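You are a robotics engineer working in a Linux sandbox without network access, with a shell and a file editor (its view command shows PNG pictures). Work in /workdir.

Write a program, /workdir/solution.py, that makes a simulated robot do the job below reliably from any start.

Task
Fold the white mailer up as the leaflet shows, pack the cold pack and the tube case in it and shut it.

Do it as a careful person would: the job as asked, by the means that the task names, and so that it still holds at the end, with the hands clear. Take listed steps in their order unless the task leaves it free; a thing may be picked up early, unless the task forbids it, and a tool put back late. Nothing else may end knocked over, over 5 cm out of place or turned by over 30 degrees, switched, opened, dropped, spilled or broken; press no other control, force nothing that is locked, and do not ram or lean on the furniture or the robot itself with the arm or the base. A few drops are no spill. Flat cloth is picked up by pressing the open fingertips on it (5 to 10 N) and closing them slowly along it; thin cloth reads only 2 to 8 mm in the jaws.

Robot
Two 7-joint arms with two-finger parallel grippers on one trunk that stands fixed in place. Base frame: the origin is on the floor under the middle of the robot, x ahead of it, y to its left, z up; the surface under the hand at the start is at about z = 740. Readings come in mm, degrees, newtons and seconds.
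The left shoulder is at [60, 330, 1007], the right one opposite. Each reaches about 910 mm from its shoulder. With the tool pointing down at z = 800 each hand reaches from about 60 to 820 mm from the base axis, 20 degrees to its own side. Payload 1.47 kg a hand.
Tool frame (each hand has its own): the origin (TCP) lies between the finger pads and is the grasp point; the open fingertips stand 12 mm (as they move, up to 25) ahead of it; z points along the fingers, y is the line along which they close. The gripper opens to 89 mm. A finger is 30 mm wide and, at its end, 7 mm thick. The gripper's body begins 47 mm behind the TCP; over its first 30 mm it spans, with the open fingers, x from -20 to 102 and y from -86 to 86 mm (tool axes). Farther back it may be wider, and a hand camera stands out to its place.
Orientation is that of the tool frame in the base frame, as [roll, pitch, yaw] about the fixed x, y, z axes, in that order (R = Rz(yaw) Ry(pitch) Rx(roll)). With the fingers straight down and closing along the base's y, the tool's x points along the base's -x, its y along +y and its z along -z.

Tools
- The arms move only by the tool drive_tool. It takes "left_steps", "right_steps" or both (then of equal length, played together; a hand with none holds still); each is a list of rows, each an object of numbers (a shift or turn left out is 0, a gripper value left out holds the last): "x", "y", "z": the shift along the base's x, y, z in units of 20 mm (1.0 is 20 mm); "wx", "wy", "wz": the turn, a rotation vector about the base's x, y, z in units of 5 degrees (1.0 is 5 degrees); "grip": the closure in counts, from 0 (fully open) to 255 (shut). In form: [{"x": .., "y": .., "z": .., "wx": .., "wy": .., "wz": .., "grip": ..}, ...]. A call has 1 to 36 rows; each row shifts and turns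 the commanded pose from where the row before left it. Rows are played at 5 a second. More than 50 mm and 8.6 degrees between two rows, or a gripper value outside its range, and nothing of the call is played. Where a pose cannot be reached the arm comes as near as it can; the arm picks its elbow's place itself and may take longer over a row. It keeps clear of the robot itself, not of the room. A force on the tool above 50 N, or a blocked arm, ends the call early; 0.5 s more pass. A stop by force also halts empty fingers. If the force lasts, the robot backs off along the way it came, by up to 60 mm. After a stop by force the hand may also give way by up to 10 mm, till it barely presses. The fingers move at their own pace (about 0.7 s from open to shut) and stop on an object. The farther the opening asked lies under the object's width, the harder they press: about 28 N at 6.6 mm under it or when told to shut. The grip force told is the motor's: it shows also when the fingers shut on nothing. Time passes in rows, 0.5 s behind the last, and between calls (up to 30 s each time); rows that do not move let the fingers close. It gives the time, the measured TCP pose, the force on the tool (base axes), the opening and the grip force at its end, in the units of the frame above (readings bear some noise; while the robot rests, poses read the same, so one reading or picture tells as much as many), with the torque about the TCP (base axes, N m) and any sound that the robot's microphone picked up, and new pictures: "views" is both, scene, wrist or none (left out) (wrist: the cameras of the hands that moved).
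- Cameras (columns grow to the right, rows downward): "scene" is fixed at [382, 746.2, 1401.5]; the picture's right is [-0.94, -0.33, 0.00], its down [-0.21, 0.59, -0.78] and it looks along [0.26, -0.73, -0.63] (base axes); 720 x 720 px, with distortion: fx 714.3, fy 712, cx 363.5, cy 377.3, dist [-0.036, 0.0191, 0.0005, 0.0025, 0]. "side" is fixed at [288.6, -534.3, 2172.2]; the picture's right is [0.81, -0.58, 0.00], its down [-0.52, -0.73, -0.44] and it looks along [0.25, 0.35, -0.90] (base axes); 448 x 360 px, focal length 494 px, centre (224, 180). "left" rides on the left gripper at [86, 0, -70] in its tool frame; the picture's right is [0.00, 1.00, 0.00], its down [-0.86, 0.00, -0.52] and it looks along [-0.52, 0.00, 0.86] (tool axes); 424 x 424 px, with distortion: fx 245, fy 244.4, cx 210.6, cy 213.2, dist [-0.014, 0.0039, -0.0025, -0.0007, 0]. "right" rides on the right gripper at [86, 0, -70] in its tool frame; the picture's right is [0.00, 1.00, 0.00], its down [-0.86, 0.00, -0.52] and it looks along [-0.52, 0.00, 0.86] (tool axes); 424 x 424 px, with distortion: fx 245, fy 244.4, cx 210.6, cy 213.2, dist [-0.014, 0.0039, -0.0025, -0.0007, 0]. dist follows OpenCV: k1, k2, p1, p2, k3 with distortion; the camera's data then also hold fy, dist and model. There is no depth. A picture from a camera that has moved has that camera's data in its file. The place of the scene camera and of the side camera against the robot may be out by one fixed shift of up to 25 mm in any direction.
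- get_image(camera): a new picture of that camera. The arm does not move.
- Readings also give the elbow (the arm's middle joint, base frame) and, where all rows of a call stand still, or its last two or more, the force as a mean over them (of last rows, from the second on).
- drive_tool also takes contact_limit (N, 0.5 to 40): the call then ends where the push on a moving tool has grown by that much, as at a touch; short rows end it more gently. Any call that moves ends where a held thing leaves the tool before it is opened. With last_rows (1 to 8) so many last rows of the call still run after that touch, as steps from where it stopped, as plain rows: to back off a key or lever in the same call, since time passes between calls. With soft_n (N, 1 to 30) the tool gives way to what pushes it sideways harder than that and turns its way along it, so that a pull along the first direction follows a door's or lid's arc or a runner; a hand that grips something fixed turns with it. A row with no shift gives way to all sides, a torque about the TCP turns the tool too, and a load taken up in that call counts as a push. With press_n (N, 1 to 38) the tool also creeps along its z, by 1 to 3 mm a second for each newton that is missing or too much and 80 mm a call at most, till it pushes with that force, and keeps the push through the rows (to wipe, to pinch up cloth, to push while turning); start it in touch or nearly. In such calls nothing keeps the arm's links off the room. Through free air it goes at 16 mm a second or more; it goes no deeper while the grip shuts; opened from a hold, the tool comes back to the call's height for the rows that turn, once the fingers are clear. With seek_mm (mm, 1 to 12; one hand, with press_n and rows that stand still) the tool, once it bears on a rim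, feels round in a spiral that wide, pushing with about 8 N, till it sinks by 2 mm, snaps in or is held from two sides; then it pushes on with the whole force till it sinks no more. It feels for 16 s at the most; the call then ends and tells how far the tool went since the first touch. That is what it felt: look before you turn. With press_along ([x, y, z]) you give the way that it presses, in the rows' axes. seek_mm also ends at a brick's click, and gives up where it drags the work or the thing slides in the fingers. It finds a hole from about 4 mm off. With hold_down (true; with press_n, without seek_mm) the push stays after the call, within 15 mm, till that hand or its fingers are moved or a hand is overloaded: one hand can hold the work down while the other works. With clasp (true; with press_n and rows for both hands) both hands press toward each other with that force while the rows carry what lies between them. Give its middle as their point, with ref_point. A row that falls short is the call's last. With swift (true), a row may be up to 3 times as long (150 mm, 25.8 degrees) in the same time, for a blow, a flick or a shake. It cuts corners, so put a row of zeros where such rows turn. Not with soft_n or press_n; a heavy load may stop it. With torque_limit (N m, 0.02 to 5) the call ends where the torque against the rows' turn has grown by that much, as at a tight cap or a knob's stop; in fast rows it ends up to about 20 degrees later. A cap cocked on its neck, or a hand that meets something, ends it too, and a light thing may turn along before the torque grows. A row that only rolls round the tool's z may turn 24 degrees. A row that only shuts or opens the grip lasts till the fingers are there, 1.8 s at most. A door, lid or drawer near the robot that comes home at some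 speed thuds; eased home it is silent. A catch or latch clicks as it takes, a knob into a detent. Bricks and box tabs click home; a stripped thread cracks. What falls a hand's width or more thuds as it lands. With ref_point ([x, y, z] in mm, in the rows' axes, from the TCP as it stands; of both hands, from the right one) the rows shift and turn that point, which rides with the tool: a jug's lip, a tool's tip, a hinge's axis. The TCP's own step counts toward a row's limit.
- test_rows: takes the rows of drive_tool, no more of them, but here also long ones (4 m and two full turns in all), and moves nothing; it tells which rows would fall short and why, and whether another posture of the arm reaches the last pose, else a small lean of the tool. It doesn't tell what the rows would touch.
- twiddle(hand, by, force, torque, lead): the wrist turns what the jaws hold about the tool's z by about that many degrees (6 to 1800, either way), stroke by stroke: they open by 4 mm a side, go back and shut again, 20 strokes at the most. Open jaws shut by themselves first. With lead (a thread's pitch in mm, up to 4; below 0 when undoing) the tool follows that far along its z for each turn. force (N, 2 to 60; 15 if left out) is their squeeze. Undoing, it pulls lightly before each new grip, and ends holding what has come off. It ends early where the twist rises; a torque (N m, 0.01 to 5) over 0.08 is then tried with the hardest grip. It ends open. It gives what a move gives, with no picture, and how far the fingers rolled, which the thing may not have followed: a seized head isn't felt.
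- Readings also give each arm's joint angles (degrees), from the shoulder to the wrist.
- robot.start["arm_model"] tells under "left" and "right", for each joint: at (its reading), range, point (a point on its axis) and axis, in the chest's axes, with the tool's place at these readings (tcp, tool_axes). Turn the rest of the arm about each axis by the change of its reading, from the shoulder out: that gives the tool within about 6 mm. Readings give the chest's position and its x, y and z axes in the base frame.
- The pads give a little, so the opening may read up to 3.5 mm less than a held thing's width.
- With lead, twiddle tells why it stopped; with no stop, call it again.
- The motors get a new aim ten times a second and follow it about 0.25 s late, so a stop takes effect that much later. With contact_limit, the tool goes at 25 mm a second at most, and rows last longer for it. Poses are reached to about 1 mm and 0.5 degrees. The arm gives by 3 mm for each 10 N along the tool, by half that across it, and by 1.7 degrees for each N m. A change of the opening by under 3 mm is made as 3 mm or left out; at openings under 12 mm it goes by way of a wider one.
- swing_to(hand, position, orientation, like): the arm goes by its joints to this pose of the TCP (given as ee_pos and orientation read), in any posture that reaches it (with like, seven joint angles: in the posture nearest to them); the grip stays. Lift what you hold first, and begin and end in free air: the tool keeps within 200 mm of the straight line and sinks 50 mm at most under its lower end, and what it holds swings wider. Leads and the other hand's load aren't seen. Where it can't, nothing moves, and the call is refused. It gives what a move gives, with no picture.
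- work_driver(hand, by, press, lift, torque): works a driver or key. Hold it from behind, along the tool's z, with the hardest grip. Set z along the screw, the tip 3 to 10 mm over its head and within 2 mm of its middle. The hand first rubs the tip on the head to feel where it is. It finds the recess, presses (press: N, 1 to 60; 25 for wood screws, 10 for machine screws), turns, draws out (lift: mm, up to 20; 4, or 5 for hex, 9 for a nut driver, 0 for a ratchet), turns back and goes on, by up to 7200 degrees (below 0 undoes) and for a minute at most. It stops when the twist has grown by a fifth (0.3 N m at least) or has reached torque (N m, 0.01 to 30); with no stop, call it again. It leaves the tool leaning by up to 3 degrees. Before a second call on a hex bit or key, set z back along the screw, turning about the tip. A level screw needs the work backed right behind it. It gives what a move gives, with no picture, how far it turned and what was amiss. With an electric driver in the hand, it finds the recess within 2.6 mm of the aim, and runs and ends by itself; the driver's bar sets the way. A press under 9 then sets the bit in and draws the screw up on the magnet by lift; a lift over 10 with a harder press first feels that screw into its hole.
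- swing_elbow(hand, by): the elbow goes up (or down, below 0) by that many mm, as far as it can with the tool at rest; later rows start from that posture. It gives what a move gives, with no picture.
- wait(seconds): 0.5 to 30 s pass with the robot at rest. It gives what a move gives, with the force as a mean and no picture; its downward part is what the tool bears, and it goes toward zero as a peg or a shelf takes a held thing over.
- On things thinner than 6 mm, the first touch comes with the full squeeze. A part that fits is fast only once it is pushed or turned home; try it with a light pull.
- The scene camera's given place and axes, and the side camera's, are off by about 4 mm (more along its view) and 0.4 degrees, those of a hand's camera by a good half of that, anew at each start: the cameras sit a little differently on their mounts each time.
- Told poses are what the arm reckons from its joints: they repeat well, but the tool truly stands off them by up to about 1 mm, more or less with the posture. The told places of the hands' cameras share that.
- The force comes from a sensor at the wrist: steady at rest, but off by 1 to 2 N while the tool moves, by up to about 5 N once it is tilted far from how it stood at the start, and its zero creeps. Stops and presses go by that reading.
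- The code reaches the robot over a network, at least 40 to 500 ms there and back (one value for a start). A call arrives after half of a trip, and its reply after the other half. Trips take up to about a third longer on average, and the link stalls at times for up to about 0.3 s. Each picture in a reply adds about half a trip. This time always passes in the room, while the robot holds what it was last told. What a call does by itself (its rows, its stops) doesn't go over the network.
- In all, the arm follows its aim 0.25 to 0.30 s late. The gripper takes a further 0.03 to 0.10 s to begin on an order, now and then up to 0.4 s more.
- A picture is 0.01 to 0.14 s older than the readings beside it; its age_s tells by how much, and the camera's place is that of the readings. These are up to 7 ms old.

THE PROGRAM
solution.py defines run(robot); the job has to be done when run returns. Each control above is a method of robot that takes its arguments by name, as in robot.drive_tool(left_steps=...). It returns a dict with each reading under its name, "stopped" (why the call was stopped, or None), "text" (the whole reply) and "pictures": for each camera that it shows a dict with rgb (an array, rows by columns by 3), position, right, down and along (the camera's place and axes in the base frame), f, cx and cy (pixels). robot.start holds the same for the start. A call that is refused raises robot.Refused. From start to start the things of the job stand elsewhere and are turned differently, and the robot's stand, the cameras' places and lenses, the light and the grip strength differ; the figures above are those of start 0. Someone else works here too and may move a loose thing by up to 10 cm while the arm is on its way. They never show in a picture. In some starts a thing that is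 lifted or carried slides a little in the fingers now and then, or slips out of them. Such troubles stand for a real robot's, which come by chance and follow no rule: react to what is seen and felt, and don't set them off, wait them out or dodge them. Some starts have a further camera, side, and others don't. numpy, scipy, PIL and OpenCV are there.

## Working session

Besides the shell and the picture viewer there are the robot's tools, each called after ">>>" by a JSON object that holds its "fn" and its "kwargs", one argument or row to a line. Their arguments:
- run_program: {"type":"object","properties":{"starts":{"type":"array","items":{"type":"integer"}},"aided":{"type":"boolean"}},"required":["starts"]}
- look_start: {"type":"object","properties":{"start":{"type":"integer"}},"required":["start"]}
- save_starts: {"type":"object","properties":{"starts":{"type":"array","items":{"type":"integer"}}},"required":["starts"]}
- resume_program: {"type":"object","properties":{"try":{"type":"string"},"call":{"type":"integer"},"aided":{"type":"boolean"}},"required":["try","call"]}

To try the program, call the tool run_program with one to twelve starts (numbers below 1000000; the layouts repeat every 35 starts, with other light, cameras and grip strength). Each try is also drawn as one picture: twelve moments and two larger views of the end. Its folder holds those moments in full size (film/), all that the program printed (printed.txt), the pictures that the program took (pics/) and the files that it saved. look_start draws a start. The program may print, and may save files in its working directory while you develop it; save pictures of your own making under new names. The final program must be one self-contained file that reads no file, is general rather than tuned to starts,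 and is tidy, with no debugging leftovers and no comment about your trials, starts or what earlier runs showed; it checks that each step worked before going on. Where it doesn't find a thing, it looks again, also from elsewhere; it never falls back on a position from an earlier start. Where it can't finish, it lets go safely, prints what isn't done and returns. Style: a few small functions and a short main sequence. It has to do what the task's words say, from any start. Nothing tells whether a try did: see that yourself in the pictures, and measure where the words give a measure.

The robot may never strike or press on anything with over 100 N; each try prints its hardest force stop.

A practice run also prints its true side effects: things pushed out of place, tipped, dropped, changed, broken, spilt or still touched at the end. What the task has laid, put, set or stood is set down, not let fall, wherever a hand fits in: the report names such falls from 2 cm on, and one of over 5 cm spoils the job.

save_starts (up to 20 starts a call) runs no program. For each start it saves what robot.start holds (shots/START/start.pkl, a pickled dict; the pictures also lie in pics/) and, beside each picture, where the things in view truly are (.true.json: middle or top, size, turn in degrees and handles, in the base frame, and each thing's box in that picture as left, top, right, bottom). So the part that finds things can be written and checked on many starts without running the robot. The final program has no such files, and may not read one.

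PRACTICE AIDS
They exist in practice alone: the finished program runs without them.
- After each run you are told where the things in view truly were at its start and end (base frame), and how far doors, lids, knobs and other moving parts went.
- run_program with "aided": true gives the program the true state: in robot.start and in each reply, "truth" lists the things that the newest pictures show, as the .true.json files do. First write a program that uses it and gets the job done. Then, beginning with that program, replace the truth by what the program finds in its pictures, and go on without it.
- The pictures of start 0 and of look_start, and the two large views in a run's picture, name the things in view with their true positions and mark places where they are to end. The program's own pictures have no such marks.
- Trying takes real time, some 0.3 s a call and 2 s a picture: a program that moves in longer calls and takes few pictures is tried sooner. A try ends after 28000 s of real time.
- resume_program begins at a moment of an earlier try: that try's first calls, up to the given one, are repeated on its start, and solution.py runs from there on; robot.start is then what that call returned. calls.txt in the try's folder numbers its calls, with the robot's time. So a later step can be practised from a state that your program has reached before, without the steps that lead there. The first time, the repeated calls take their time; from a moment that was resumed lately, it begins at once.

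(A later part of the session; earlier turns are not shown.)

```bash
cd /workdir && sed -n 1,420p w/sol.py
```

```text
"""Folds the flat mailer, packs the cold pack and the tube case in it and shuts the lid.

Mailer axes: u along the long walls, v from the front wall to the lid, z up from the table.
A side is 1 for the left hand and -1 for the right; once the lid faces the robot, u * side is that hand's end.
Lengths are in mm, angles in degrees, forces in N.
"""
import re
from typing import NamedTuple

import cv2
import numpy as np
from scipy.ndimage import distance_transform_edt, map_coordinates
from scipy.spatial.transform import Rotation

TABLE = 740.0
CARD = 3.0
TIP = 24.0
FULL_GAP = 88.8
SIDES = {1: 'left', -1: 'right'}
ITEMS = {'cold pack': (111, 55, 17), 'tube case': (125, 48, 22)}
X, Y, Z = np.eye(3)


class Trouble(Exception):
    """A step did not turn out as it should."""


def require(condition, otherwise):
    if not condition:
        raise Trouble(otherwise)


# ---------------------------------------------------------------- geometry

def vec(*a):
    return np.array(a, float)


def sin(a):
    return np.sin(np.radians(a))


def cos(a):
    return np.cos(np.radians(a))


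def wrap(a):
    return (a + 180) % 360 - 180


def turn(axis, angle):
    x, y, z = axis
    k = vec((0, -z, y), (z, 0, -x), (-y, x, 0))
    return np.eye(3) + sin(angle) * k + (1 - cos(angle)) * k @ k


def from_rotvec(w):
    return Rotation.from_rotvec(np.radians(w)).as_matrix()


def to_rotvec(R):
    return np.degrees(Rotation.from_matrix(R).as_rotvec())


def pointing(fingers, camera):
    return np.c_[camera, np.cross(fingers, camera), fingers]


def tool(side, lean=0, ahead=0, camera=0):
    """Fingers down, the camera swung from ahead toward the hand's own side, the body leaned outward and ahead."""
    return turn(Y, ahead) @ turn(X, -side * lean) @ pointing(-Z, vec(cos(camera), side * sin(camera), 0))


class Frame:
    """A place and heading on the table."""

    def __init__(self, x, y, yaw):
        self.x, self.y, self.yaw = x, y, yaw
        self.origin, self.R = vec(x, y, TABLE), turn(Z, yaw)

    def __call__(self, u, v, z):
        return self.origin + self.along(u, v, z)

    def along(self, u, v, z=0):
        return self.R @ vec(u, v, z)

    def local(self, point):
        return (point - self.origin) @ self.R

    def tool(self, side, lean=0, ahead=0, camera=0):
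        return turn(Z, self.yaw - 90) @ tool(side, lean, ahead, camera)

    def toward(self, other, steps):
        change = vec(other.x - self.x, other.y - self.y, wrap(other.yaw - self.yaw))
        return [Frame(*(vec(self.x, self.y, self.yaw) + change * f)) for f in np.linspace(0, 1, steps + 1)]


def blank_panels():
    """name -> (parent, point on its crease, outward direction, outline), as the blank lies flat."""
    def mirrored(points, su, sv=1):
        return [(su * u, sv * v) for u, v in points]

    def strip(half, a, b):
        return [(-half, a), (half, a), (half, b), (-half, b)]

    flap = [(77, 221.5), (77, 260), (74, 268.5), (67.5, 275), (59, 278)]
    ear = [(90, 56.5), (138.7, 56.5), (138.7, 98), (115, 114), (90, 114)]
    wing = [(82, 119), (100, 124), (120, 140), (135, 162), (135, 197), (82, 215)]
    roll = (('outer wall', 93.2, 156.4, 55, 55), ('wall top', 156.4, 163.1, 51, 51),
            ('inner wall', 163.1, 223.3, 51, 48.5))
    panels = {
        'floor': (None, None, None, strip(93, -54, 54)),
        'front wall': ('floor', (0, -54), (0, -1), strip(90, -54, -116.5)),
        'back wall': ('floor', (0, 54), (0, 1), strip(90, 54, 116.8)),
        'lid': ('back wall', (0, 116.8), (0, 1), strip(82, 116.8, 221.5)),
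        'flap': ('lid', (0, 221.5), (0, 1), flap + mirrored(flap, -1)),
    }
    for s, side in SIDES.items():
        panels[f'{side} front ear'] = 'front wall', (90 * s, 0), (s, 0), mirrored(ear, s, -1)
        panels[f'{side} back ear'] = 'back wall', (90 * s, 0), (s, 0), mirrored(ear, s)
        panels[f'{side} wing'] = 'lid', (82 * s, 0), (s, 0), mirrored(wing, s)
        parent = 'floor'
        for part, a, b, wide, narrow in roll:
            outline = [(a, wide), (b, narrow), (b, -narrow), (a, -wide)]
            panels[f'{side} {part}'] = parent, (a * s, 0), (s, 0), mirrored(outline, s)
            parent = f'{side} {part}'
    return panels


PANELS = blank_panels()


def slabs(frame, angles):
    """The corners of both faces of every panel in the base frame, with the creases at these angles."""
    poses, corners = {}, []
    for name, (parent, crease, out, outline) in PANELS.items():
        R, t = poses.get(parent, (frame.R, frame(0, 0, CARD / 2)))
        if angles.get(name):
            Q, p = turn((out[1], -out[0], 0), angles[name]), vec(*crease, 0)
            R, t = R @ Q, t + R @ (p - Q @ p)
        poses[name] = R, t
        middle = np.array(outline) @ R[:, :2].T + t
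        corners.append(np.r_[middle - R[:, 2] * CARD / 2, middle + R[:, 2] * CARD / 2])
    return corners


def block(middle, R, size):
    signs = [(a, b, c) for a in (-1, 1) for b in (-1, 1) for c in (-1, 1)]
    return middle + (np.array(signs) * size / 2) @ R.T


# ---------------------------------------------------------------- vision

CELL = 4
GRID = np.stack(np.meshgrid(np.arange(120, 1040, CELL), np.arange(-780, 820, CELL), [TABLE], indexing='ij'), -1)[:, :, 0]


def paint(canvas, pixels):
    hull = cv2.convexHull(np.clip(pixels, -4000, 4000).astype(np.float32))
    cv2.fillConvexPoly(canvas, np.round(hull * 16).astype(np.int32), 1, shift=4)


def cells(points):
    """Column and row in GRID of points."""
    return ((points - GRID[0, 0]) / CELL)[..., 1::-1]


class Picture:
    """A camera picture with its geometry and with how much each pixel looks like the green table."""

    def __init__(self, camera, data, error):
        self.camera, self.error = camera, error
        self.position = np.array(data['position'], float)
        self.axes = np.array([data['right'], data['down'], data['along']], float)
        self.focal, self.centre = vec(data['f'], data.get('fy', data['f'])), vec(data['cx'], data['cy'])
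        self.dist = np.array(data.get('dist', np.zeros(5)), float)
        rgb = cv2.GaussianBlur(np.asarray(data['rgb'], np.float32), (0, 0), 0.7)
        light = rgb.mean(2)
        r, g, b = rgb.transpose(2, 0, 1) / (light + 10)
        tint = g - (r + b) / 2
        table = tint[(tint > 0.11) & (light > 40)]
        self.table = np.clip(1 + (tint - (np.median(table) if table.size else 0.19)) / 0.17, 0, 1)
        self.card = (1 - self.table) * (light > 70) * (np.abs(r - b) < 0.35)
        self.colours = {'cold pack': (g - r > 0.33) & (b - g > 0.22) & (light > 30),
                        'tube case': (r - g > 0.48) & (g - b > 0.2) & (light > 30)}
        self.ground = self.table

    def project(self, points):
        """Pixels of points; error is how far the camera is off its told pose (shift and turn, own axes)."""
        p = ((points - self.position) @ self.axes.T - self.error[:3]) @ from_rotvec(self.error[3:])
        flat = p[..., :2] / np.maximum(p[..., 2:], 15)
        near = np.clip(flat, -1.1, 1.1)
        k1, k2, p1, p2, k3 = self.dist
        r = (near ** 2).sum(-1, keepdims=True)
        bent = flat * (1 + r * (k1 + r * (k2 + r * k3))) + 2 * near * (near @ vec(p2, p1))[..., None] + r * vec(p2, p1)
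        return bent * self.focal + self.centre

    def sample(self, layer, pixels, outside=0.0):
        return map_coordinates(layer.astype(np.float32), [pixels[..., 1], pixels[..., 0]], order=1, cval=outside)

    def from_above(self, layer, height=0):
        return self.sample(layer, self.project(GRID + Z * height))

    def cover(self, solids):
        mask = np.zeros(self.table.shape, np.uint8)
        for corners in solids:
            paint(mask, self.project(corners))
        return mask

    def silhouette(self, solids):
        """Points along the outline of convex solids, each as a share t of the way from corner i to corner j."""
        corners, first = np.concatenate(solids), np.cumsum([0] + [len(s) for s in solids])
        pixels = np.clip(self.project(corners), -4000, 4000).astype(np.float32)
        hulls = [cv2.convexHull(pixels[a:b], returnPoints=False)[:, 0] + a for a, b in zip(first, first[1:])]
        i, j = np.concatenate(hulls), np.concatenate([np.roll(hull, -1) for hull in hulls])
        counts = np.minimum(np.linalg.norm(pixels[j] - pixels[i], axis=1) // 4, 200).astype(int)
        t = np.concatenate([(np.arange(n) + 0.5) / max(n, 1) for n in counts])[:, None]
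        i, j = np.repeat(i, counts), np.repeat(j, counts)
        at, edge = self.project(corners[i] * (1 - t) + corners[j] * t), pixels[j] - pixels[i]
        normal = edge[:, ::-1] * (1, -1) / np.linalg.norm(edge, axis=1, keepdims=True)
        beyond = at[:, None] + vec(2, 4, 6)[:, None] * normal[:, None]
        free = self.sample(self.cover(solids), beyond, 1).sum(1) < 0.2
        return [a[free] for a in (i, j, t, at, normal)]

    def match(self, solids, reach):
        """Those silhouette points where the ground begins within reach pixels, and where it does."""
        i, j, t, at, normal = self.silhouette(solids)
        offsets = np.arange(-reach - 4, reach + 5)
        profiles = self.sample(self.ground, at[:, None] + offsets[:, None] * normal[:, None], np.nan)
        windows = np.lib.stride_tricks.sliding_window_view(profiles, 9, axis=1)
        step = np.nan_to_num(windows[..., 5:].mean(-1) - windows[..., :4].mean(-1))
        best = np.argmax(step - 0.3 * np.abs(offsets[4:-4]) / (reach + 1), axis=1)
        window = windows[np.arange(len(best)), best]
        low, high = window[:, :2].mean(1), window[:, -2:].mean(1)
        share = np.clip((window[:, 2:7] - low[:, None]) / np.maximum(high - low, 0.1)[:, None], 0, 1)
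        found = at + normal * (offsets[4:-4][best] + 2.5 - share.sum(1))[:, None]
        good = (high - low > 0.5) & (high > 0.7)
        return [a[good] for a in (i, j, t, normal, found)]


def fit(model, guess, spread, pictures, reaches=(16, 12, 8, 4, 3)):
    """Adjusts guess till the silhouettes of the solids model(guess) lie on those in the pictures.

    Returns the values, their uncertainties and how many silhouette points agree with them.
    """
    guess, spread = np.array(guess, float), np.array(spread, float)
    values = guess.copy()

    def misses(values):
        corners = np.concatenate(model(values))
        return np.concatenate([((p.project(corners[i] * (1 - t) + corners[j] * t) - found) * normal).sum(1)
                               for p, (i, j, t, normal, found) in zip(pictures, matches)])

    for reach in reaches:
        solids = model(values)
        matches = [p.match(solids, reach) for p in pictures]
        miss, step = misses(values), np.zeros(len(values))
        J = np.stack([(misses(values + d) - miss) / 0.05 for d in np.eye(len(values)) * 0.05], 1)
        for scale in reach / vec(1, 2, 3, 3):
            weight = 0.25 / (1 + ((miss + J @ step) / scale) ** 2) ** 2
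            H = J.T @ (J * weight[:, None]) + np.diag(spread ** -2)
            step = np.linalg.solve(H, (guess - values) / spread ** 2 - J.T @ (weight * miss))
        values = values + step
    return values, np.sqrt(np.diag(np.linalg.inv(H))), int((np.abs(misses(values)) < 1.5).sum())


def table_share(pictures, solids, apart_from=()):
    """How much of what these solids would hide is seen to be bare table."""
    shown = []
    for p in pictures:
        inside = cv2.erode(p.cover(solids), np.ones((3, 3))) > cv2.dilate(p.cover(apart_from), np.ones((3, 3)))
        shown.append(p.table[inside] > 0.6)
    shown = np.concatenate(shown)
    return shown.sum() / max(shown.size, 30)


def search(pictures, near, angles, yaws):
    """The place and heading, anywhere on the table, that explains the card in the pictures best."""
    views = [(p.position, p.from_above(p.card - p.table)) for p in pictures]
    best_score, best = -np.inf, None
    for yaw in yaws:
        score, solids = 0, slabs(Frame(near.x, near.y, yaw), angles)
        for eye, view in views:
            shape = np.zeros((181, 181), np.float32)
            for corners in solids:
                shadow = eye + (corners - eye) * (TABLE - eye[2]) / (corners[:, 2:] - eye[2])
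                paint(shape, cells(shadow) - cells(near.origin) + 90)
            rim = cv2.dilate(shape, np.ones((15, 15))) - shape
            score = score + cv2.filter2D(view, -1, shape / shape.sum() - 0.7 * rim / rim.sum(),
                                         borderType=cv2.BORDER_CONSTANT)
        if score.max() > best_score:
            best_score, best = score.max(), Frame(*GRID[np.unravel_index(score.argmax(), score.shape)][:2], yaw)
    return best


def table_edge(pictures):
    """The x of the table's front edge."""
    table = np.max([p.from_above(p.table) for p in pictures], 0)
    table = table[:, np.abs(GRID[0, :, 1]) < 450]
    begins = np.argmax(cv2.blur(table, (1, 7)) > 0.8, 0)
    row = int(np.percentile(begins[begins > 8], 25))
    clear = table[row - 8:row + 3, np.abs(begins - row) <= 1]
    low, high = np.median(clear[:2]), np.median(clear[-2:])
    return GRID[row + 2, 0, 0] + CELL * (0.5 - np.median(np.clip((clear - low) / (high - low), 0, 1).sum(0)))


def fit_item(picture, name, model, guess, spread):
    """Fits model(values), the item's corners, to the patch of its colour."""
    near = cv2.dilate(picture.cover([model(guess)]), np.ones((41, 41)))
    patch = cv2.morphologyEx(picture.colours[name] * near, cv2.MORPH_OPEN, np.ones((2, 2)), anchor=(0, 0))
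    patch = picture.colours[name] * cv2.dilate(patch, np.ones((3, 3)))
    require(patch.sum() > 30, f'the {name} is not where it should be')
    mask = np.zeros(patch.shape, np.float32)
    paint(mask, np.argwhere(patch)[:, ::-1])
    picture.ground = 1 - cv2.GaussianBlur(mask, (0, 0), 0.7)
    values, _, support = fit(lambda v: [model(v)], guess, spread, [picture], (20, 12, 6, 4))
    picture.ground = picture.table
    return values, support / max(len(picture.silhouette([model(values)])[0]), 1)


def find_item(pictures, name, edge, level=0):
    """Where the item lies, level above the table, by the picture that shows most of it; None if none does."""
    length, width, height = size = ITEMS[name]
    seen = []
    for p in pictures:
        patch = (p.from_above(p.colours[name], level + height) > 0.3) & (GRID[..., 0] > edge - 30)
        patch = cv2.morphologyEx(patch.astype(np.uint8), cv2.MORPH_CLOSE, np.ones((5, 5)))
        for outline in cv2.findContours(patch, cv2.RETR_EXTERNAL, cv2.CHAIN_APPROX_NONE)[0]:
            (x, y), (a, b), yaw = cv2.minAreaRect(GRID[outline[:, 0, 1], outline[:, 0, 0], :2].astype(np.float32))
            misfit = abs(max(a, b) - length) + abs(min(a, b) - width)
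            if misfit < 70:
                seen.append((misfit, (x, y, yaw + 90 * (b > a)), p))
    if not seen:
        return None
    _, guess, picture = min(seen, key=lambda s: s[0])
    values, _ = fit_item(picture, name, lambda v: block(Frame(*v)(0, 0, level + height / 2), turn(Z, v[2]), size),
                         guess, (8, 8, 6))
    return Frame(*values)


# ---------------------------------------------------------------- motion

class Pose(NamedTuple):
    """Where the shut fingertips would be, the tool's axes, and the opening (None keeps it)."""
    tip: np.ndarray
    R: np.ndarray
    gap: float = None

    def moved(self, by):
        return self._replace(tip=self.tip + by)


def fingertips(point, R, gap):
    """The pose that has the middle between the fingertips at point; they draw back as they open."""
    return Pose(point + R[:, 2] * (54.7 - np.sqrt(55 ** 2 - (gap / 2 - 8.9) ** 2)), R, gap)


def resting(point, R):
    """The pose in which the lowest corner of the shut fingertips is level with point."""
    return Pose(point + Z * (15 * abs(R[2, 0]) + 7 * abs(R[2, 1])), R, 0)


class Hand:
    def __init__(self, robot, side):
        self.robot, self.side, self.name = robot, side, SIDES[side]
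        self.shoulder = vec(60, 330 * side, TABLE)
        self.camera_error = np.zeros(6)
        self.reply, self.clicks = robot.start, 0
        self.resync()

    def read(self, what):
        return np.array(self.reply[f'{self.name}_{what}'], float)

    def resync(self):
        """Takes the measured pose as the commanded one."""
        R = Rotation.from_euler('xyz', self.read('orientation'), degrees=True).as_matrix()
        self.aim = Pose(self.read('ee_pos') + R[:, 2] * TIP, R)

    def go(self, *poses, **options):
        return drive({self: poses}, **options)

    def shift(self, by, **options):
        return self.go(self.aim.moved(by), **options)

    def set_gap(self, gap):
        self.go(self.aim._replace(gap=gap), rows=5)

    def bear_down(self, force):
        self.go(self.aim, rows=5, press_n=force, hold_down=True, press_along=[0, 0, -1])

    def swing(self, pose, lean=0, camera=0):
        """Goes to pose in a posture with the elbow up and the wrist far from its stops."""
        like = vec(-20 * self.side, 20, 0, 110, lean * self.side, 60, camera * self.side)
        try:
            self.reply = self.robot.swing_to(
                hand=self.name, position=(pose.tip - pose.R[:, 2] * TIP).tolist(), like=like.tolist(),
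                orientation=Rotation.from_matrix(pose.R).as_euler('xyz', degrees=True).tolist())
        except self.robot.Refused:
            self.go(pose)
            return
        self.resync()
        require(not self.reply['stopped'], self.reply['stopped'])
        self.aim = pose._replace(gap=None)

    def reaching(self, point, R):
        """R, leaned toward the shoulder by as much as it takes to reach point."""
        away = (point - self.shoulder) * (1, 1, 0)
        far = np.linalg.norm(away)
        return turn(np.cross(away / far, Z), np.clip((far - 705) / 4.4, 0, 35)) @ R

    def picture(self):
        data = self.robot.get_image(camera=self.name)['pictures'][self.name]
        return Picture(self.name, data, self.camera_error)


def in_between(paths, step, rows):
    """Splits each hand's path into poses one row apart, in step with the other hand's."""
    ways = {hand: [hand.aim] for hand in paths}
    for targets in zip(*paths.values()):
        legs = [(way, way[-1], target, to_rotvec(target.R @ way[-1].R.T)) for way, target in zip(ways.values(), targets)]
```

```bash
cd /workdir && sed -n 420,780p w/sol.py
```

```text
        legs = [(way, way[-1], target, to_rotvec(target.R @ way[-1].R.T)) for way, target in zip(ways.values(), targets)]
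        n = max(max(np.linalg.norm(b.tip - a.tip) / step, np.linalg.norm(w) / 8) for _, a, b, w in legs)
        for f in np.linspace(0, 1, max(rows, int(np.ceil(n - 1e-6))) + 1)[1:]:
            for way, a, b, w in legs:
                way.append(Pose(a.tip + (b.tip - a.tip) * f, from_rotvec(w * f) @ a.R, b.gap))
    return {hand: way[1:] for hand, way in ways.items()}


def row(a, b):
    shift = b.tip - a.tip - (b.R - a.R)[:, 2] * TIP
    values = dict(zip(('x', 'y', 'z', 'wx', 'wy', 'wz'), np.r_[shift / 20, to_rotvec(b.R @ a.R.T) / 5].tolist()))
    if b.gap is not None:
        values['grip'] = int(round(255 * (1 - b.gap / FULL_GAP)))
    return values


def drive(paths, step=40, rows=1, carrying=False, **options):
    """Moves hands along their paths, at most step a row; tells whether a touch that was asked for ended it."""
    ways = in_between(paths, step, rows)
    while any(ways.values()):
        steps = {f'{hand.name}_steps': [row(a, b) for a, b in zip([hand.aim] + way, way[:36])]
                 for hand, way in ways.items()}
        robot = next(iter(ways)).robot
        try:
            reply = robot.drive_tool(**steps, **options)
        except robot.Refused as refusal:
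            raise Trouble(refusal) from refusal
        stop, short = reply['stopped'] or '', re.search(r'.*out of reach.*', reply['text'])
        played = int(re.search(r'row (\d+)', stop).group(1)) - 1 if 'left the tool' in stop else 36
        for hand, way in ways.items():
            hand.reply, hand.aim = reply, way[:36][-1]._replace(gap=None)
            hand.clicks += ' '.join(re.findall(r'heard:.*', reply['text'])).count('click')
            if stop or short:
                hand.resync()
            del way[:played]
        require(not short, short and short.group())
        if 'as much as was asked' in stop:
            return True
        require(not stop or 'left the tool' in stop and not carrying, stop)
    return False


# ---------------------------------------------------------------- keeping track of the mailer

class Job:
    """What is known of the table and the mailer, and which hand holds the front wall."""

    def __init__(self, robot):
        self.robot = robot
        self.hands = {side: Hand(robot, side) for side in SIDES}
        self.box, self.edge, self.lid_side, self.holder = Frame(560, 0, 0), None, None, None
        self.folds = {name: (0, 1) for name in PANELS if name != 'floor'}
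        self.angles = dict.fromkeys(self.folds, 0)
        self.pictures = []

    def expect(self, name, angle, spread):
        self.folds[name] = angle, spread

    def free_hands(self):
        return [hand for hand in self.hands.values() if hand is not self.holder]


def overview(job, x=560):
    """Pictures of the whole table from high up."""
    for hand in sorted(job.hands.values(), key=lambda h: h.side * h.aim.tip[1]):
        hand.swing(Pose(vec(x, 300 * hand.side, TABLE + 320), tool(hand.side, ahead=-20)))
    drive({hand: [hand.aim._replace(gap=0)] for hand in job.hands.values()}, rows=4)
    return [hand.picture() for hand in job.hands.values()]


def viewpoint(job, hand, back=30):
    return Pose(vec(job.box.x - back, job.box.y + 200 * hand.side, TABLE + 200), tool(hand.side, 10, camera=90), 0)


def fit_mailer(job, pictures, slack=15):
    """Refits the mailer's place and creases; tells whether the pictures bear the result out."""
    def model(values):
        return slabs(Frame(*values[:3]), dict(zip(job.folds, values[3:])))

    angles, spreads = zip(*job.folds.values())
    values, doubt, support = fit(model, (job.box.x, job.box.y, job.box.yaw, *angles),
                                 (slack, slack, slack / 2, *spreads), pictures)
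    job.pictures, job.angles = pictures, dict(zip(job.folds, values[3:]))
    good = support > 40 and max(doubt[:3] * (1, 1, 2)) < 2.5 and table_share(pictures, model(values)) < 0.03
    if good:
        job.box = Frame(*values[:3])
    return good


def look(job, hands=None, back=30, slack=15):
    """Takes the free hands to their viewpoints and locates the mailer anew."""
    hands = hands or job.free_hands()
    drive({hand: [viewpoint(job, hand, back)] for hand in hands})
    pictures = [hand.picture() for hand in hands]
    if not fit_mailer(job, pictures, slack):
        last = job.box
        job.box = search(pictures, last, job.angles, last.yaw + np.arange(-32, 33, 4))
        if not fit_mailer(job, pictures):
            job.box = last
            raise Trouble('the mailer does not look as it should')


def find_mailer(job):
    """Searches the whole table for the mailer, from further places if need be."""
    pictures = []
    for x in (560, 440, 640):
        pictures += overview(job, x)
        angles = {name: angle for name, (angle, _) in job.folds.items()}
        job.box = search(pictures, job.box, angles, range(0, 360, 4))
        if fit_mailer(job, pictures):
            return pictures
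    raise Trouble('the mailer is not to be seen')


def survey(job):
    """Finds the blank and the table's edge, and corrects the hand cameras by their views of the blank."""
    def model(values):
        for hand, error in zip(job.hands.values(), values[3:].reshape(2, 6)):
            hand.camera_error[:] = error
        return slabs(Frame(*values[:3]), {})

    pictures = find_mailer(job)
    look(job)
    pictures += job.pictures
    values, _, _ = fit(model, [job.box.x, job.box.y, job.box.yaw] + [0] * 12,
                       [10, 10, 5] + 2 * [2, 2, 2, 0.25, 0.25, 0.25], pictures, (8, 4, 3, 3))
    job.box, job.edge, job.pictures = Frame(*values[:3]), table_edge(pictures), pictures
    job.lid_side = 1 if cos(job.box.yaw) > 0 else -1


def require_angle(job, name, low, high):
    require(low < job.angles[name] < high, f'the {name} stands at {job.angles[name]:.0f} degrees')


def require_raised(job, name):
    """The table has to show where the panel would be if it still stood out flat."""
    flat = slabs(job.box, {**job.angles, name: 0})[list(PANELS).index(name)]
    require(table_share(job.pictures, [flat], slabs(job.box, job.angles)) > 0.4, f'the {name} is not folded')


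# ---------------------------------------------------------------- items

def grasp_axes(hand, item):
    camera = wrap(2 * (item.yaw * hand.side - 45)) / 2 + 45
    return hand.reaching(item.origin, tool(hand.side, camera=camera)), camera


def spot_item(job, name):
    """Finds an item in the last pictures, or else from high up."""
    item = find_item(job.pictures, name, job.edge)
    for x in (560, 660, 440):
        item = item or find_item(overview(job, x), name, job.edge)
    require(item, f'the {name} is not to be seen')
    return item


def pick(job, hand, name, item):
    """Looks at the item from close by, grips it across its width and lifts it a little; returns where it lay."""
    width = ITEMS[name][1]
    R, camera = grasp_axes(hand, item)
    hand.swing(Pose(item(0, 0, 190), R), camera=camera)
    for _ in range(4):
        hand.go(Pose(item(0, 0, 110), grasp_axes(hand, item)[0], FULL_GAP), rows=4)
        last, item = item, find_item([hand.picture()], name, job.edge)
        require(item, f'the {name} is not where it was')
        if np.linalg.norm(item.origin - last.origin) < 15:
            break
    R = grasp_axes(hand, item)[0]
    grip = fingertips(item(0, 0, 8), R, width)._replace(gap=width + 24)
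    hand.go(grip.moved(-R[:, 2] * 40))
    require(not hand.go(grip, step=5, contact_limit=10), f'the fingers meet something at the {name}')
    hand.set_gap(width - 8)
    require(abs(hand.read('grip_width') - width) < 4, f'the {name} is not in the jaws')
    hand.shift(Z * 16, step=8, carrying=True)
    return item


def in_hand(hand, name):
    """The held item's middle and axes in the tool's frame, seen by the hand's own camera."""
    def placed(values):
        return vec(values[0], 0, values[1]), turn(Y, values[2])

    def model(values):
        middle, axes = placed(values)
        return block(hand.aim.tip + hand.aim.R @ middle, hand.aim.R @ axes, size)

    size = ITEMS[name]
    require(abs(hand.read('grip_width') - size[1]) < 4, f'the {name} has slipped out')
    values, _ = fit_item(hand.picture(), name, model, (0, 5 - size[2] / 2, 0), (12, 4, 8))
    return placed(values)


def holding_at(place, level, name, held, R):
    """The pose that has the held item flat at place, level above the table; R is the upright tool to turn from."""
    middle, axes = held
    R = R @ axes.T
    return Pose(place + Z * (level + ITEMS[name][2] / 2) - R @ middle, R)


def work_area(job):
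    """The cells that the blank and the lowered hands will pass over."""
    frames = [job.box]
    while next_place(frames[-1], job) and len(frames) < 60:
        frames += frames[-1].toward(next_place(frames[-1], job), 4)
    bench = bench_place(job)
    area = np.zeros(GRID.shape[:2], np.uint8)
    for frame in frames:
        paint(area, cells(np.concatenate(slabs(frame, {}))))
    for frame in frames[-1].toward(bench, 8):
        paint(area, cells(block(frame.origin, frame.R, (450, 130, 0))))
    paint(area, cells(block(bench(0, -25, 0), bench.R, (730, 50, 0))))
    paint(area, cells(block(bench.origin, bench.R, (460, 230, 0))))
    return area


def set_aside(job, name, side, survey_pictures):
    """Moves the item to the nearest free place on the table if it lies in the way of the folding."""
    hand, item = job.hands[side], spot_item(job, name)
    footprint = np.zeros(GRID.shape[:2], np.uint8)
    paint(footprint, cells(block(item.origin, item.R, ITEMS[name])))
    to_work = distance_transform_edt(work_area(job) == 0) * CELL
    if to_work[footprint > 0].min() > 25:
        return
    bare = np.max([p.from_above(p.table) for p in survey_pictures], 0) > 0.6
    to_rim = distance_transform_edt(bare | (cv2.dilate(footprint, np.ones((15, 15))) > 0)) * CELL
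    reach = np.linalg.norm(GRID - hand.shoulder, axis=2)
    score = np.minimum(np.minimum(to_work - 30, to_rim - 10), 70) - 0.02 * np.linalg.norm(GRID - item.origin, axis=2)
    score[(reach < 280) | (reach > 695) | (GRID[..., 1] * side < 200)] = -np.inf
    place = GRID[np.unravel_index(score.argmax(), score.shape)]
    job.pictures = []
    item = pick(job, hand, name, item)
    hand.shift(place - item.origin, step=25, carrying=True)
    upright = tool(side, camera=grasp_axes(hand, item)[1])
    hand.go(holding_at(place, -1, name, in_hand(hand, name), upright), step=4, contact_limit=5)
    hand.set_gap(ITEMS[name][1] + 20)
    hand.shift(Z * 110)
    job.pictures = [hand.picture()]
    parked = find_item(job.pictures, name, job.edge)
    require(parked and np.linalg.norm(parked.origin - place) < 25, f'the {name} is not where it was put')
    hand.shift(Z * 90)


# ---------------------------------------------------------------- laying the blank and raising its long walls

def next_place(box, job):
    """Where the next stroke is to take the blank, or None once it lies right.

    It is to lie with its lid to one side and a corner of its front wall and of its flap over the table's edge,
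    so that a finger gets under them.
    """
    angle = wrap(90 - 87 * job.lid_side - box.yaw)
    shift = vec(job.edge + (45 if abs(angle) < 18 else 135) - box.x, -80 * job.lid_side - box.y)
    if abs(angle) < 2.5 and abs(shift[0]) < 6 and abs(shift[1]) < 25:
        return None
    shift *= min(1, 60 / np.linalg.norm(shift))
    return Frame(box.x + shift[0], box.y + shift[1], box.yaw + np.clip(angle, -48, 48))


def bench_place(job):
    """Where the box stands for the rest of the work: the lid toward the robot, an end toward each hand."""
    return Frame(max(job.edge + 95, 460), 0, 90)


def stroke(job, goal):
    """Drags the blank toward goal under a fingertip of each hand; it follows by about six tenths."""
    box = job.box
    shift, angle = (goal.origin - box.origin) / 0.6, wrap(goal.yaw - box.yaw) / 0.55
    shares = np.linspace(0, 1, max(2, int(abs(angle) / 6) + 1) + 1)
    turns = [turn(Z, angle * (f - 0.5)) for f in shares]
    ways = {hand: np.array([box(0, 18, CARD) + shift * (f - 0.2) + Q @ Y * 95 * side for f, Q in zip(shares, turns)])
            for side, hand in job.hands.items()}
    inward = X * max(0, job.edge + 30 - min(way[:, 0].min() for way in ways.values()))
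    paths = {hand: [resting(p, hand.reaching(p, Q @ tool(hand.side, 10))) for p, Q in zip(way + inward, turns)]
             for hand, way in ways.items()}
    drive({hand: [path[0].moved(Z * z) for z in (70, 9, 0)] for hand, path in paths.items()})
    press = dict(press_n=5, press_along=[0, 0, -1])
    drive({hand: path[:1] for hand, path in paths.items()}, rows=4, **press)
    drive({hand: path[1:] for hand, path in paths.items()}, step=6, **press)
    drive({hand: [hand.aim.moved(Z * 70)] for hand in paths})
    for hand in paths:
        hand.resync()
    job.box = goal


def lay_blank(job):
    for hand in job.hands.values():
        hand.swing(viewpoint(job, hand), 10, 90)
    for _ in range(14):
        look(job, slack=30)
        goal = next_place(job.box, job)
        if goal is None:
            return
        stroke(job, goal)
    raise Trouble('the blank does not come to lie at the edge')


def behind_panel(box, crease, out, angle, length, lane):
    """The shut fingers, leaned outward, as they bear a panel of this length at angle; lane is along its crease."""
    def heading(a):
        return box.along(*out) * cos(a) + Z * sin(a)

    hinge = box(*(vec(*crease) + np.abs(out[::-1]) * lane), CARD / 2)
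    panel, inward, body, back = heading(angle), heading(angle + 90), heading(50), heading(140)
    if angle < 50:
        tip = hinge + length * panel - 13 * back - 28 * body
    else:
        corners = [a * back + b * body for a, b in ((7, 0), (13, 8), (-7, 0), (-13, 8))]
        tip = hinge + (length - 20) * panel - max(corners, key=lambda c: c @ inward)
    across = np.cross(Z, heading(0))
    return Pose(tip - inward * CARD / 2, pointing(-body, across * np.sign(across[0])), 0)


def sweep(box, crease, out, *keys):
    """The poses of behind_panel through keys of (angle, length, lane)."""
    filled = [vec(*keys[0])]
    for a, b in zip(np.array(keys), np.array(keys[1:])):
        filled += list(np.linspace(a, b, int(np.ceil(max(np.abs(b - a) / (5, 20, 20)))) + 1)[1:])
    return [behind_panel(box, crease, out, *key) for key in filled]


def pin_floor(hand, point, R):
    pose = resting(point, R)
    hand.go(pose.moved(Z * 90), pose.moved(Z * 10))
    hand.go(pose, step=5)
    hand.bear_down(20)


def lift_off(hand, height, back=0):
    hand.go(hand.aim.moved(Z * 15), hand.aim.moved(Z * height - hand.aim.R[:, 2] * back), step=15)
    hand.resync()


def overfold(job, hand, end, length, there, back):
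    """Comes under a long wall's free edge beside the table, bends it far past upright and lets it take the set."""
    box, out = job.box, (0, end)
    lane = (job.edge - 28 - box(0, end * (54 + length), 0)[0]) / box.R[0, 0]
    require(abs(lane) < 95, 'the blank has moved off the edge')
    poses = sweep(box, (0, 54 * end), out, (-5, length, lane), (there[0][0], length, lane), *there[1:])
    before = poses[0].moved(box.along(*out) * 40)
    hand.swing(before.moved(Z * 170), lean=40)
    hand.go(before)
    hand.go(*poses, step=20)
    job.robot.wait(seconds=30)
    poses = sweep(box, (0, 54 * end), out, there[-1], *back)
    hand.go(*poses, poses[-1].moved(box.along(*out) * 30), step=20)


def raise_back_wall(job):
    lay_blank(job)
    s = job.lid_side
    pusher, holder, lane = job.hands[s], job.hands[-s], -20 * s
    pin_floor(holder, job.box(-15 * s, -38, CARD), tool(-s, 50))
    look(job, [pusher])
    overfold(job, pusher, 1, 223, [(10,), (45, 223, lane), (100, 223, lane), (105, 72, lane), (145, 72, lane)],
             [(95, 72, lane), (95, 223, lane), (70, 223, lane)])
    lift_off(holder, 90, 60)
    job.expect('back wall', 79, 8)
    job.expect('lid', 0, 3)
    look(job)
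    require_angle(job, 'back wall', 65, 100)
```

```bash
cd /workdir && sed -n 780,1111p w/sol.py; cat w/dev.py
```

```text
def raise_front_wall(job):
    s = job.lid_side
    pusher, holder, lane = job.hands[-s], job.hands[s], -30 * s
    holder.go(holder.aim.moved(Z * 90), Pose(job.box(15 * s, 8, 290), tool(s, 3), 0))
    pin_floor(holder, job.box(15 * s, 8, CARD), tool(s, 3))
    look(job, [pusher])
    overfold(job, pusher, -1, 63, [(35,), (80, 63, lane), (144, 70, lane)], [(72, 63, lane)])
    lift_off(holder, 120)
    holder.shift(Z * 170)
    pusher.shift(Z * 80)
    holder.go(viewpoint(job, holder).moved(Z * 90))
    job.expect('front wall', 83, 6)
    look(job)
    require_angle(job, 'front wall', 68, 100)


# ---------------------------------------------------------------- holding the box by its front wall

def on_front_wall(box, side, v=-54, z=30, gap=0):
    return Pose(box(35 * side, v, z), box.tool(side, camera=90), gap)


def aside(box, side):
    return Pose(box(230 * side, -30, 150), box.tool(side, 40), 0)


def grip_front_wall(job, hand):
    box, s = job.box, hand.side
    v = -54 - 40 * cos(job.angles['front wall'])
    hand.go(on_front_wall(box, s, v, 85, 30), step=30)
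    hand.go(on_front_wall(box, s, v, 30, 30), step=20)
    hand.go(on_front_wall(box, s), rows=7)
    job.holder = hand
    require(1.5 < hand.read('grip_width') < 5, 'the front wall is not in the jaws')
    job.expect('front wall', 90, 1)


def release_front_wall(job):
    hand, box = job.holder, job.box
    if hand:
        hand.set_gap(22)
        hand.shift(Z * 55, step=20)
        hand.resync()
        hand.go(Pose(box(170 * hand.side, -75, 130), hand.aim.R))
        job.holder = None
        if job.folds['left outer wall'][0] == job.folds['right outer wall'][0] == 0:
            job.expect('front wall', 85, 5)


def hold_with(job, side):
    """Has that hand hold the box down by its front wall and the other one look at it."""
    hand = job.hands[side]
    if job.holder is not hand:
        release_front_wall(job)
        look(job)
        hand.go(Pose(job.box(170 * side, -75, 130), job.box.tool(side, camera=90)))
        grip_front_wall(job, hand)
        hand.bear_down(10)
        look(job, slack=4)
    return job.hands[-side]


def turn_to_bench(job):
    s, bench = job.lid_side, bench_place(job)
    hand, other = job.hands[s], job.hands[-s]
    other.go(aside(bench, -s).moved(vec(0, -120 * s, 50)))
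    hand.go(hand.aim.moved(Z * 90), on_front_wall(job.box, s, -70, 290))
    hand.go(on_front_wall(job.box, s, -70, 130))
    grip_front_wall(job, hand)
    way = job.box.toward(bench, int(abs(wrap(bench.yaw - job.box.yaw)) / 5) + 2)
    hand.go(*[on_front_wall(frame, s, z=36) for frame in way], on_front_wall(bench, s))
    hand.bear_down(10)
    job.box = bench
    look(job, slack=6)


# ---------------------------------------------------------------- ears, side walls and lid

def tip_path(box, side, lean, *points):
    return [Pose(box(side * u, v, z), box.tool(side, lean), 0) for u, v, z in points]


def fold_ears(job, side):
    """Sweeps both ears of one end in and far past square, so that they spring back to square."""
    hand = hold_with(job, -side)
    box = job.box
    front = (124, -82), (122, -65), (116, -46), (95, -30), (74, -8), (56, -22), (54, -25)
    back = (124, 95), (122, 70), (116, 50), (95, 32), (74, 10), (56, 24), (54, 30)
    hand.go(aside(box, side))
    for end, keys in ((-1, front), (1, back)):
        poses = tip_path(box, side, 55, *[(u, v, 16) for u, v in keys])
        hand.go(*tip_path(box, side, 55, (135, keys[0][1] + 8 * end, 100)), poses[0])
        hand.go(*poses[1:], step=10)
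        job.robot.wait(seconds=1)
        hand.go(*tip_path(box, side, 55, (60, 5 * end, 25), (130, 0, 110)), step=20)
    hand.go(aside(box, side))
    ears = [f'{hand.name} front ear', f'{hand.name} back ear']
    for ear in ears:
        job.expect(ear, 85, 6)
    look(job, back=0, slack=4)
    for ear in ears:
        require_raised(job, ear)


def straighten_back_wall(job, hand):
    """The wall top only passes over the back ear while the back wall is nearly upright."""
    box, s = job.box, hand.side
    hand.go(aside(box, s), *tip_path(box, s, 55, (165, 125, 110), (150, 125, 60), (70, 115, 30)))
    hand.go(*tip_path(box, s, 55, (70, 68, 30)), step=8)
    job.robot.wait(seconds=10)
    hand.go(*tip_path(box, s, 55, (70, 110, 30), (150, 120, 60), (200, 60, 110)), step=15)
    job.expect('back wall', 82, 5)
    look(job, slack=4)


def over_side_wall(box, side, u, z, rise, gap):
    """The pose with the inner jaw's tip at u, z and the body rising outward at that angle."""
    across = box.along(-side * sin(rise), 0, cos(rise))
    return fingertips(box(side * u, -5, z) - across * gap / 2, box.tool(side, 90 - rise), gap)


def seat_tabs(hand, box, clicks):
    """Pinches the double wall low down and draws it toward the floor till both tabs have clicked."""
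    pinch = (62, 22, 90, 34), (72, 20, 90, 24), (79, 21, 90, 17), (85, 23, 90, 10)
    for _ in range(3):
        hand.go(*[over_side_wall(box, hand.side, *key) for key in pinch], step=6, rows=3)
        hand.set_gap(0)
        for _ in range(4):
            if hand.clicks < clicks + 2:
                hand.shift(-4 * Z, rows=3)
        hand.set_gap(35)
        if hand.clicks >= clicks + 2:
            return True
    return False


def roll_side_wall(job, side):
    """Lifts the box to get a finger under one end, sweeps the outer wall up and rolls the inner wall over it."""
    hand = hold_with(job, -side)
    if not job.folds[f'{SIDES[-side]} outer wall'][0]:
        straighten_back_wall(job, hand)
    box, holder, clicks = job.box, job.holder, hand.clicks
    poses = sweep(box, (side * 93.2, 0), (side, 0), (18, 129, -25), (60, 129, -20), (90, 125, -5))
    before = poses[0].moved(box.along(45 * side, 0))
    hand.go(before.moved(Z * 90), before)
    holder.go(on_front_wall(box, -side, z=85), step=15)
    hand.go(poses[0], step=15)
    holder.go(on_front_wall(box, -side), step=15)
    holder.bear_down(10)
    hand.go(*poses, step=20)
    over = (73, 91, 60, 20), (56, 81, 68, 48), (53, 68, 72, 48), (53, 50, 78, 45), (54, 34, 85, 43)
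    hand.go(*[over_side_wall(box, side, *key) for key in over], step=6, rows=3)
    seated = seat_tabs(hand, box, clicks)
    hand.shift(Z * 90)
    hand.go(aside(box, side))
    require(seated, f'the {hand.name} tabs have not clicked')
    for part, angle in (('outer wall', 90), ('wall top', 80), ('inner wall', 99), ('front ear', 90), ('back ear', 90)):
        job.expect(f'{hand.name} {part}', angle, 0.5)
    job.expect('back wall', 89, 1.5)
    look(job, slack=4)


def fold_flap(job, side):
    """Grips the tuck flap from the side and turns it so far that it keeps enough spring to hold the lid shut."""
    def grip(angle, u, gap):
        flap = box.along(0, -sin(angle), cos(angle))
        return fingertips(box(side * u, 57, 169) + 36 * flap, pointing(box.along(-side, 0), flap), gap)

    hand = hold_with(job, -side)
    box = job.box
    hand.go(aside(box, side).moved(Z * 50), grip(0, 165, 45), grip(0, 60, 45), step=30)
    hand.go(grip(0, 60, 0), rows=6)
    require(1.5 < hand.read('grip_width') < 5, 'the flap is not in the jaws')
    hand.go(*[grip(angle, 60, 0) for angle in np.linspace(0, 120, 16)])
    hand.go(*[grip(angle, 60, 0) for angle in np.linspace(120, 70, 8)])
    hand.go(grip(70, 60, 25), rows=3)
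    hand.go(grip(70, 180, 25), aside(box, side))
    job.expect('flap', 58, 8)
    look(job, back=90, slack=4)
    require_angle(job, 'flap', 40, 80)


def fold_wing(job, side, lean_lid=False):
    """Sweeps a lid wing flat onto the lid, so that it springs back to square.

    With lean_lid the push goes on and leaves the lid leaning back, out of the way of the packing hand.
    """
    def leaning(angle):
        return 34, 39 + 58 * sin(angle) - 6 * cos(angle), 75 + 58 * cos(angle) + 6 * sin(angle)

    hand = hold_with(job, -side)
    box = job.box
    keys = (118, 70), (112, 48), (90, 28), (66, 10), (44, 24), (34, 42)
    hand.go(aside(box, side), *tip_path(box, side, 80, (175, 30, 135), (165, 105, 122), (122, 100, 122)))
    hand.go(*tip_path(box, side, 80, *[(u, v, 122) for u, v in keys]), step=10)
    if lean_lid:
        hand.go(*tip_path(box, side, 80, *map(leaning, (12, 24, 36, 48, 58, 68, 74, 74, 74, 56, 38, 20))))
        job.expect('lid', -28, 8)
    hand.go(*tip_path(box, side, 80, (40, 0, 126), (160, -10, 135)), step=20)
    job.expect(f'{hand.name} wing', 94, 6)
    hand.go(aside(box, side))
    look(job, back=90, slack=4)
    require_angle(job, f'{hand.name} wing', 80, 110)
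    if lean_lid:
        require_angle(job, 'lid', -45, -15)


# ---------------------------------------------------------------- packing and shutting

def pack(job, name, side, level):
    """Sets the item down in the middle of the box, on what lies there up to level."""
    hand, width = job.hands[side], ITEMS[name][1]
    release_front_wall(job)
    look(job)
    pick(job, hand, name, spot_item(job, name))
    R = job.box.tool(side, camera=90)
    hand.go(Pose(job.box(230 * side, -50, hand.aim.tip[2] - TABLE), R), step=25, carrying=True)
    held = in_hand(hand, name)
    look(job, [job.hands[-side]])
    box = job.box
    R = box.tool(side, camera=90)
    way = (230 * side, -50, 82), (0, -50, 82), (0, -4, 78), (0, -3, 45)
    hand.go(*[holding_at(box(u, v, 0), z, name, held, R) for u, v, z in way], step=25, carrying=True)
    if hand.go(holding_at(box(0, -3, 0), level, name, held, R), step=4, contact_limit=3, carrying=True):
        hand.shift(Z * 2)
    hand.set_gap(width + 4)
    hand.go(Pose(box(0, -4, 85), R), Pose(box(0, -50, 95), R), Pose(box(170 * side, -65, 130), R), step=20)
    look(job)
    hand.go(Pose(box(0, -50, 230), R, FULL_GAP))
    job.pictures = [hand.picture()]
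    item = find_item(job.pictures, name, job.edge, level)
    require(item, f'the {name} is not in the box')
    u, v, _ = job.box.local(item.origin)
    require(abs(u) < 14 and abs(v) < 18 and abs(sin(item.yaw - job.box.yaw)) < 0.25, f'the {name} lies askew')
    hand.go(viewpoint(job, hand))


def on_lid(angle, along, off=0):
    """v and z of a point on a panel that starts at the origin and leans forward from upright by angle."""
    return along * vec(-sin(angle), cos(angle)) + off * vec(cos(angle), sin(angle))


def astride(box, side, lid, flap, along, tilt=0, spare=0):
    """Open jaws over the flap's crease: one holds the lid at its angle, the other the flap at its own."""
    front = on_lid(lid, 104.7) + on_lid(lid + flap, along, CARD / 2)
    gap = (CARD / 2 - front @ on_lid(lid, 0, 1)) / cos(lid - tilt) + spare
    v, z = vec(54, 64.3) + front + on_lid(tilt, 0, gap / 2)
    return fingertips(box(10 * side, v, z), box.tool(side, ahead=tilt, camera=90), gap)


def pressing_lid(box, side, lid, along, gap=50):
    v, z = vec(54 - gap / 2, 64.3) + on_lid(lid, along, CARD / 2)
    return fingertips(box(10 * side, v, z), box.tool(side, camera=90), gap)


def shut_lid(job):
    """One hand holds the box by a side wall; the other keeps the flap bent in and brings the lid down."""
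    holder, hand = job.hands[1], job.hands[-1]
    look(job, back=90)
    box, rest = job.box, job.angles['lid']
    R = box.tool(1, 12, camera=90)
    rim = fingertips(box(88.5, 0, 67) + 15 * R[:, 0], R, 40)
    holder.go(rim.moved(box.along(60, -25, 40)), rim.moved(box.along(0, -10, 14)), rim.moved(Z * 7), step=25)
    holder.go(rim, step=4)
    holder.bear_down(16)
    above = astride(box, -1, rest, 35, 48, rest, 14)
    hand.go(hand.aim.moved(Z * 80), above.moved(Z * 50), above)
    keys = [(rest, 58, 44, rest, 12), (rest, 80, 42, rest, 10), (rest, 100, 41, rest + 4, 8),
            (rest, 112, 40, 0.6 * rest, 3), (rest / 2, 112, 40, rest / 3), (0, 112, 40), (15, 112, 39),
            (30, 112, 38), (45, 113, 32)]
    hand.go(*[astride(box, -1, *key) for key in keys], step=5, rows=3)
    keys = (50, 54), (56, 52), (62, 52), (68, 52), (73, 56), (78, 66), (83, 78), (87, 88), (90, 92), (93, 92)
    hand.go(*[pressing_lid(box, -1, *key) for key in keys], step=5, rows=3)
    hand.shift(Z * 60, step=15)
    lift_off(holder, 60)
    job.expect('lid', 90, 10)
    job.expect('flap', 90, 3)
    look(job)
    require_angle(job, 'lid', 84, 98)


# ---------------------------------------------------------------- main sequence

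def let_go(job):
    """Opens the hands and draws them back from whatever they touch."""
    job.holder = None
    for hand in job.hands.values():
        hand.reply = job.robot.wait(seconds=0.5)
        hand.resync()
        hand.set_gap(min(hand.read('grip_width') + 14, FULL_GAP))
        hand.shift(-hand.aim.R[:, 2] * 60, step=15)
        hand.shift(Z * max(0, TABLE + 240 - hand.aim.tip[2]))


def attempt(job, step, *args):
    """Does a step; after trouble it lets go, finds the mailer again and starts the step over."""
    for tries_left in (2, 1, 0):
        folds = dict(job.folds)
        try:
            return step(job, *args)
        except Trouble as trouble:
            print(f'{step.__name__}: {trouble}')
            let_go(job)
            require(tries_left, step.__name__.replace('_', ' '))
            job.folds = folds
            find_mailer(job)


def steps(job):
    s, pictures = job.lid_side, job.pictures
    return [
        (set_aside, 'cold pack', 1, pictures), (set_aside, 'tube case', -1, pictures),
        (raise_back_wall,), (raise_front_wall,), (turn_to_bench,),
        (fold_ears, -s), (fold_ears, s),
        (roll_side_wall, s), (roll_side_wall, -s),
        (fold_flap, -s), (fold_wing, -s), (fold_wing, s, True),
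        (pack, 'cold pack', 1, CARD), (pack, 'tube case', -1, CARD + ITEMS['cold pack'][2]),
        (shut_lid,),
    ]


def run(robot):
    job = Job(robot)
    try:
        attempt(job, survey)
        for step in steps(job):
            attempt(job, *step)
        print('The mailer is folded, packed and shut.')
    except Trouble as trouble:
        print(f'Not done, from this step on: {trouble}')


# ================================================================ DEV HARNESS
import pickle, sys, traceback, builtins
np.set_printoptions(precision=1, suppress=True, linewidth=200)
LOG = []
def log(*a):
    LOG.append(' '.join(map(str, a)))
    with open('log.txt', 'a') as f: f.write(LOG[-1] + '\n')
class Count:
    def __init__(s, r, n=0): s._r = r; s.n = n; s.start = r.start; s.Refused = r.Refused; s.T = {}; s.t = r.start['time_s']
    def __getattr__(s, k):
        def f(**a):
            s.n += 1; r = getattr(s._r, k)(**a); s.t = r.get('time_s', s.t)
            for t in r.get('truth') or []: s.T[t['name'].replace('white mailer ', '')] = t
            if k != 'get_image' and 'left_ft_force' in r:
                log('   #%d %s t%.0f' % (s.n, k[:5], s.t), *[f"{h[0]} {np.array(r[h+'_ee_pos']).round().astype(int)} F{np.array(r[h+'_ft_force'])} w{r[h+'_grip_width']} J{np.round(r[h+'_joint angles']).astype(int)}" for h in ('left', 'right') if h + '_steps' in a or a.get('hand') == h or k == 'wait'], r['stopped'] or '', *re.findall(r'heard:.*', r['text']))
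            return r
        return f
AB = lambda n: ''.join(w[0] for w in n.split()).upper() if n not in ('lid', 'flap', 'tuck flap') else n[-4:].upper()
def truth_name(n):
    n = n.replace('left', 'R_').replace('right', 'left').replace('R_', 'right').replace('wing', 'lid wing')
    return 'tuck flap' if n == 'flap' else n
_fit, _fit_mailer = fit, fit_mailer
def fit(*a, **k):
    fit.last = r = _fit(*a, **k); return r
SEEN = []
def fit_mailer(job, pictures, slack=15):
    before = dict(box=(job.box.x, job.box.y, job.box.yaw), folds=dict(job.folds), slack=slack, call=job.robot.n, edge=job.edge)
    good = _fit_mailer(job, pictures, slack); v, d, n = fit.last; T = job.robot.T; m = T.get('white mailer')
    err = np.round([v[0] - m['centre'][0], v[1] - m['centre'][1], wrap(v[2] - m['yaw'])], 1) if m else ''
    ang = ' '.join(f"{AB(k)}={a:.0f}" + (f"/{T[truth_name(k)]['now']:.0f}" if truth_name(k) in T else '') for k, a in job.angles.items() if abs(a) > 3 and job.folds[k][1] > 0.6 or abs(T.get(truth_name(k), {}).get('now', a) - a) > 4)
    log('  fit #%d' % job.robot.n, 'ok' if good else 'BAD', v[:3], 'moved', v[:3] - before['box'], 'err', err, 'sd', d[:3], 'n', n, 'sh %.3f' % table_share(pictures, slabs(Frame(*v[:3]), job.angles)), ang)
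    before.update(truth=dict(T), pics=[p.raw for p in pictures]); job.robot.T = {}
    pickle.dump(before, open('fit%03d_%d.pkl' % (job.robot.n, slack), 'wb'))
    return good
_pinit = Picture.__init__
def _init(s, camera, data, error): _pinit(s, camera, data, error); s.raw = camera, data, error.copy()
Picture.__init__ = _init
_find_item = find_item
def find_item(pictures, name, edge, level=0):
    r = _find_item(pictures, name, edge, level); t = JOB.robot.T.get(name)
    log('  item', name, r and vec(r.x, r.y, r.yaw), t and (t['centre'], t['yaw'], t['tilt'])); return r
_in_hand = in_hand
def in_hand(hand, name):
    r = _in_hand(hand, name); t = JOB.robot.T.get(name)
    log('  in hand', fit.last[0], 'est', hand.aim.tip + hand.aim.R @ r[0], t and (t['centre'], t['yaw'], t['tilt'])); return r
def state(job):
    r = lambda a: np.round(np.array(a, float), 2).tolist()
    return repr(dict(box=r([job.box.x, job.box.y, job.box.yaw]), edge=r(job.edge), lid_side=job.lid_side, holder=job.holder and job.holder.side, folds={k: v for k, v in job.folds.items() if v != (0, 1)}, angles={k: round(float(v), 1) for k, v in job.angles.items() if abs(v) > 2}, err={s: r(h.camera_error) for s, h in job.hands.items()}, aim={s: [r(h.aim.tip), r(to_rotvec(h.aim.R))] for s, h in job.hands.items()}, n=job.robot.n))
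def restore(job, S):
    job.box = Frame(*S['box']); job.edge = S['edge']; job.lid_side = S['lid_side']; job.holder = S['holder'] and job.hands[S['holder']]
    job.folds.update(S['folds']); job.angles.update(S['angles']); job.robot.n = S['n']
    for s, h in job.hands.items():
        h.camera_error[:] = S['err'][s]; h.aim = Pose(vec(*S['aim'][s][0]), from_rotvec(S['aim'][s][1]))
def run(robot):
    global JOB
    JOB = job = Job(Count(robot))
    try:
        if RESUME: restore(job, RESUME)
        else:
            attempt(job, survey); log('survey', vec(job.box.x, job.box.y, job.box.yaw), 'edge %.1f' % job.edge, 's', job.lid_side, [h.camera_error for h in job.hands.values()])
        for k, step in enumerate(steps(job)):
            if k < FIRST or k > LAST: continue
            log('STATE', k, state(job)); log('STEP', k, step[0].__name__, 'call', job.robot.n, 't', job.robot.t)
            if RETRY: attempt(job, *step)
            else: step[0](job, *step[1:])
        log('STATE', LAST + 1, state(job)); print('done; calls', job.robot.n)
    except Exception as e:
        log('FAIL', traceback.format_exc()); print('FAIL', [l for l in LOG if l.startswith('STEP')][-1:], repr(e)[:300], '|', traceback.format_exc().split('\n')[-6][:100].strip())
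        for c in ('scene', 'left', 'right'): job.robot.get_image(camera=c)
        log('truth', {AB(k): t.get('now') for k, t in job.robot.T.items()})
```

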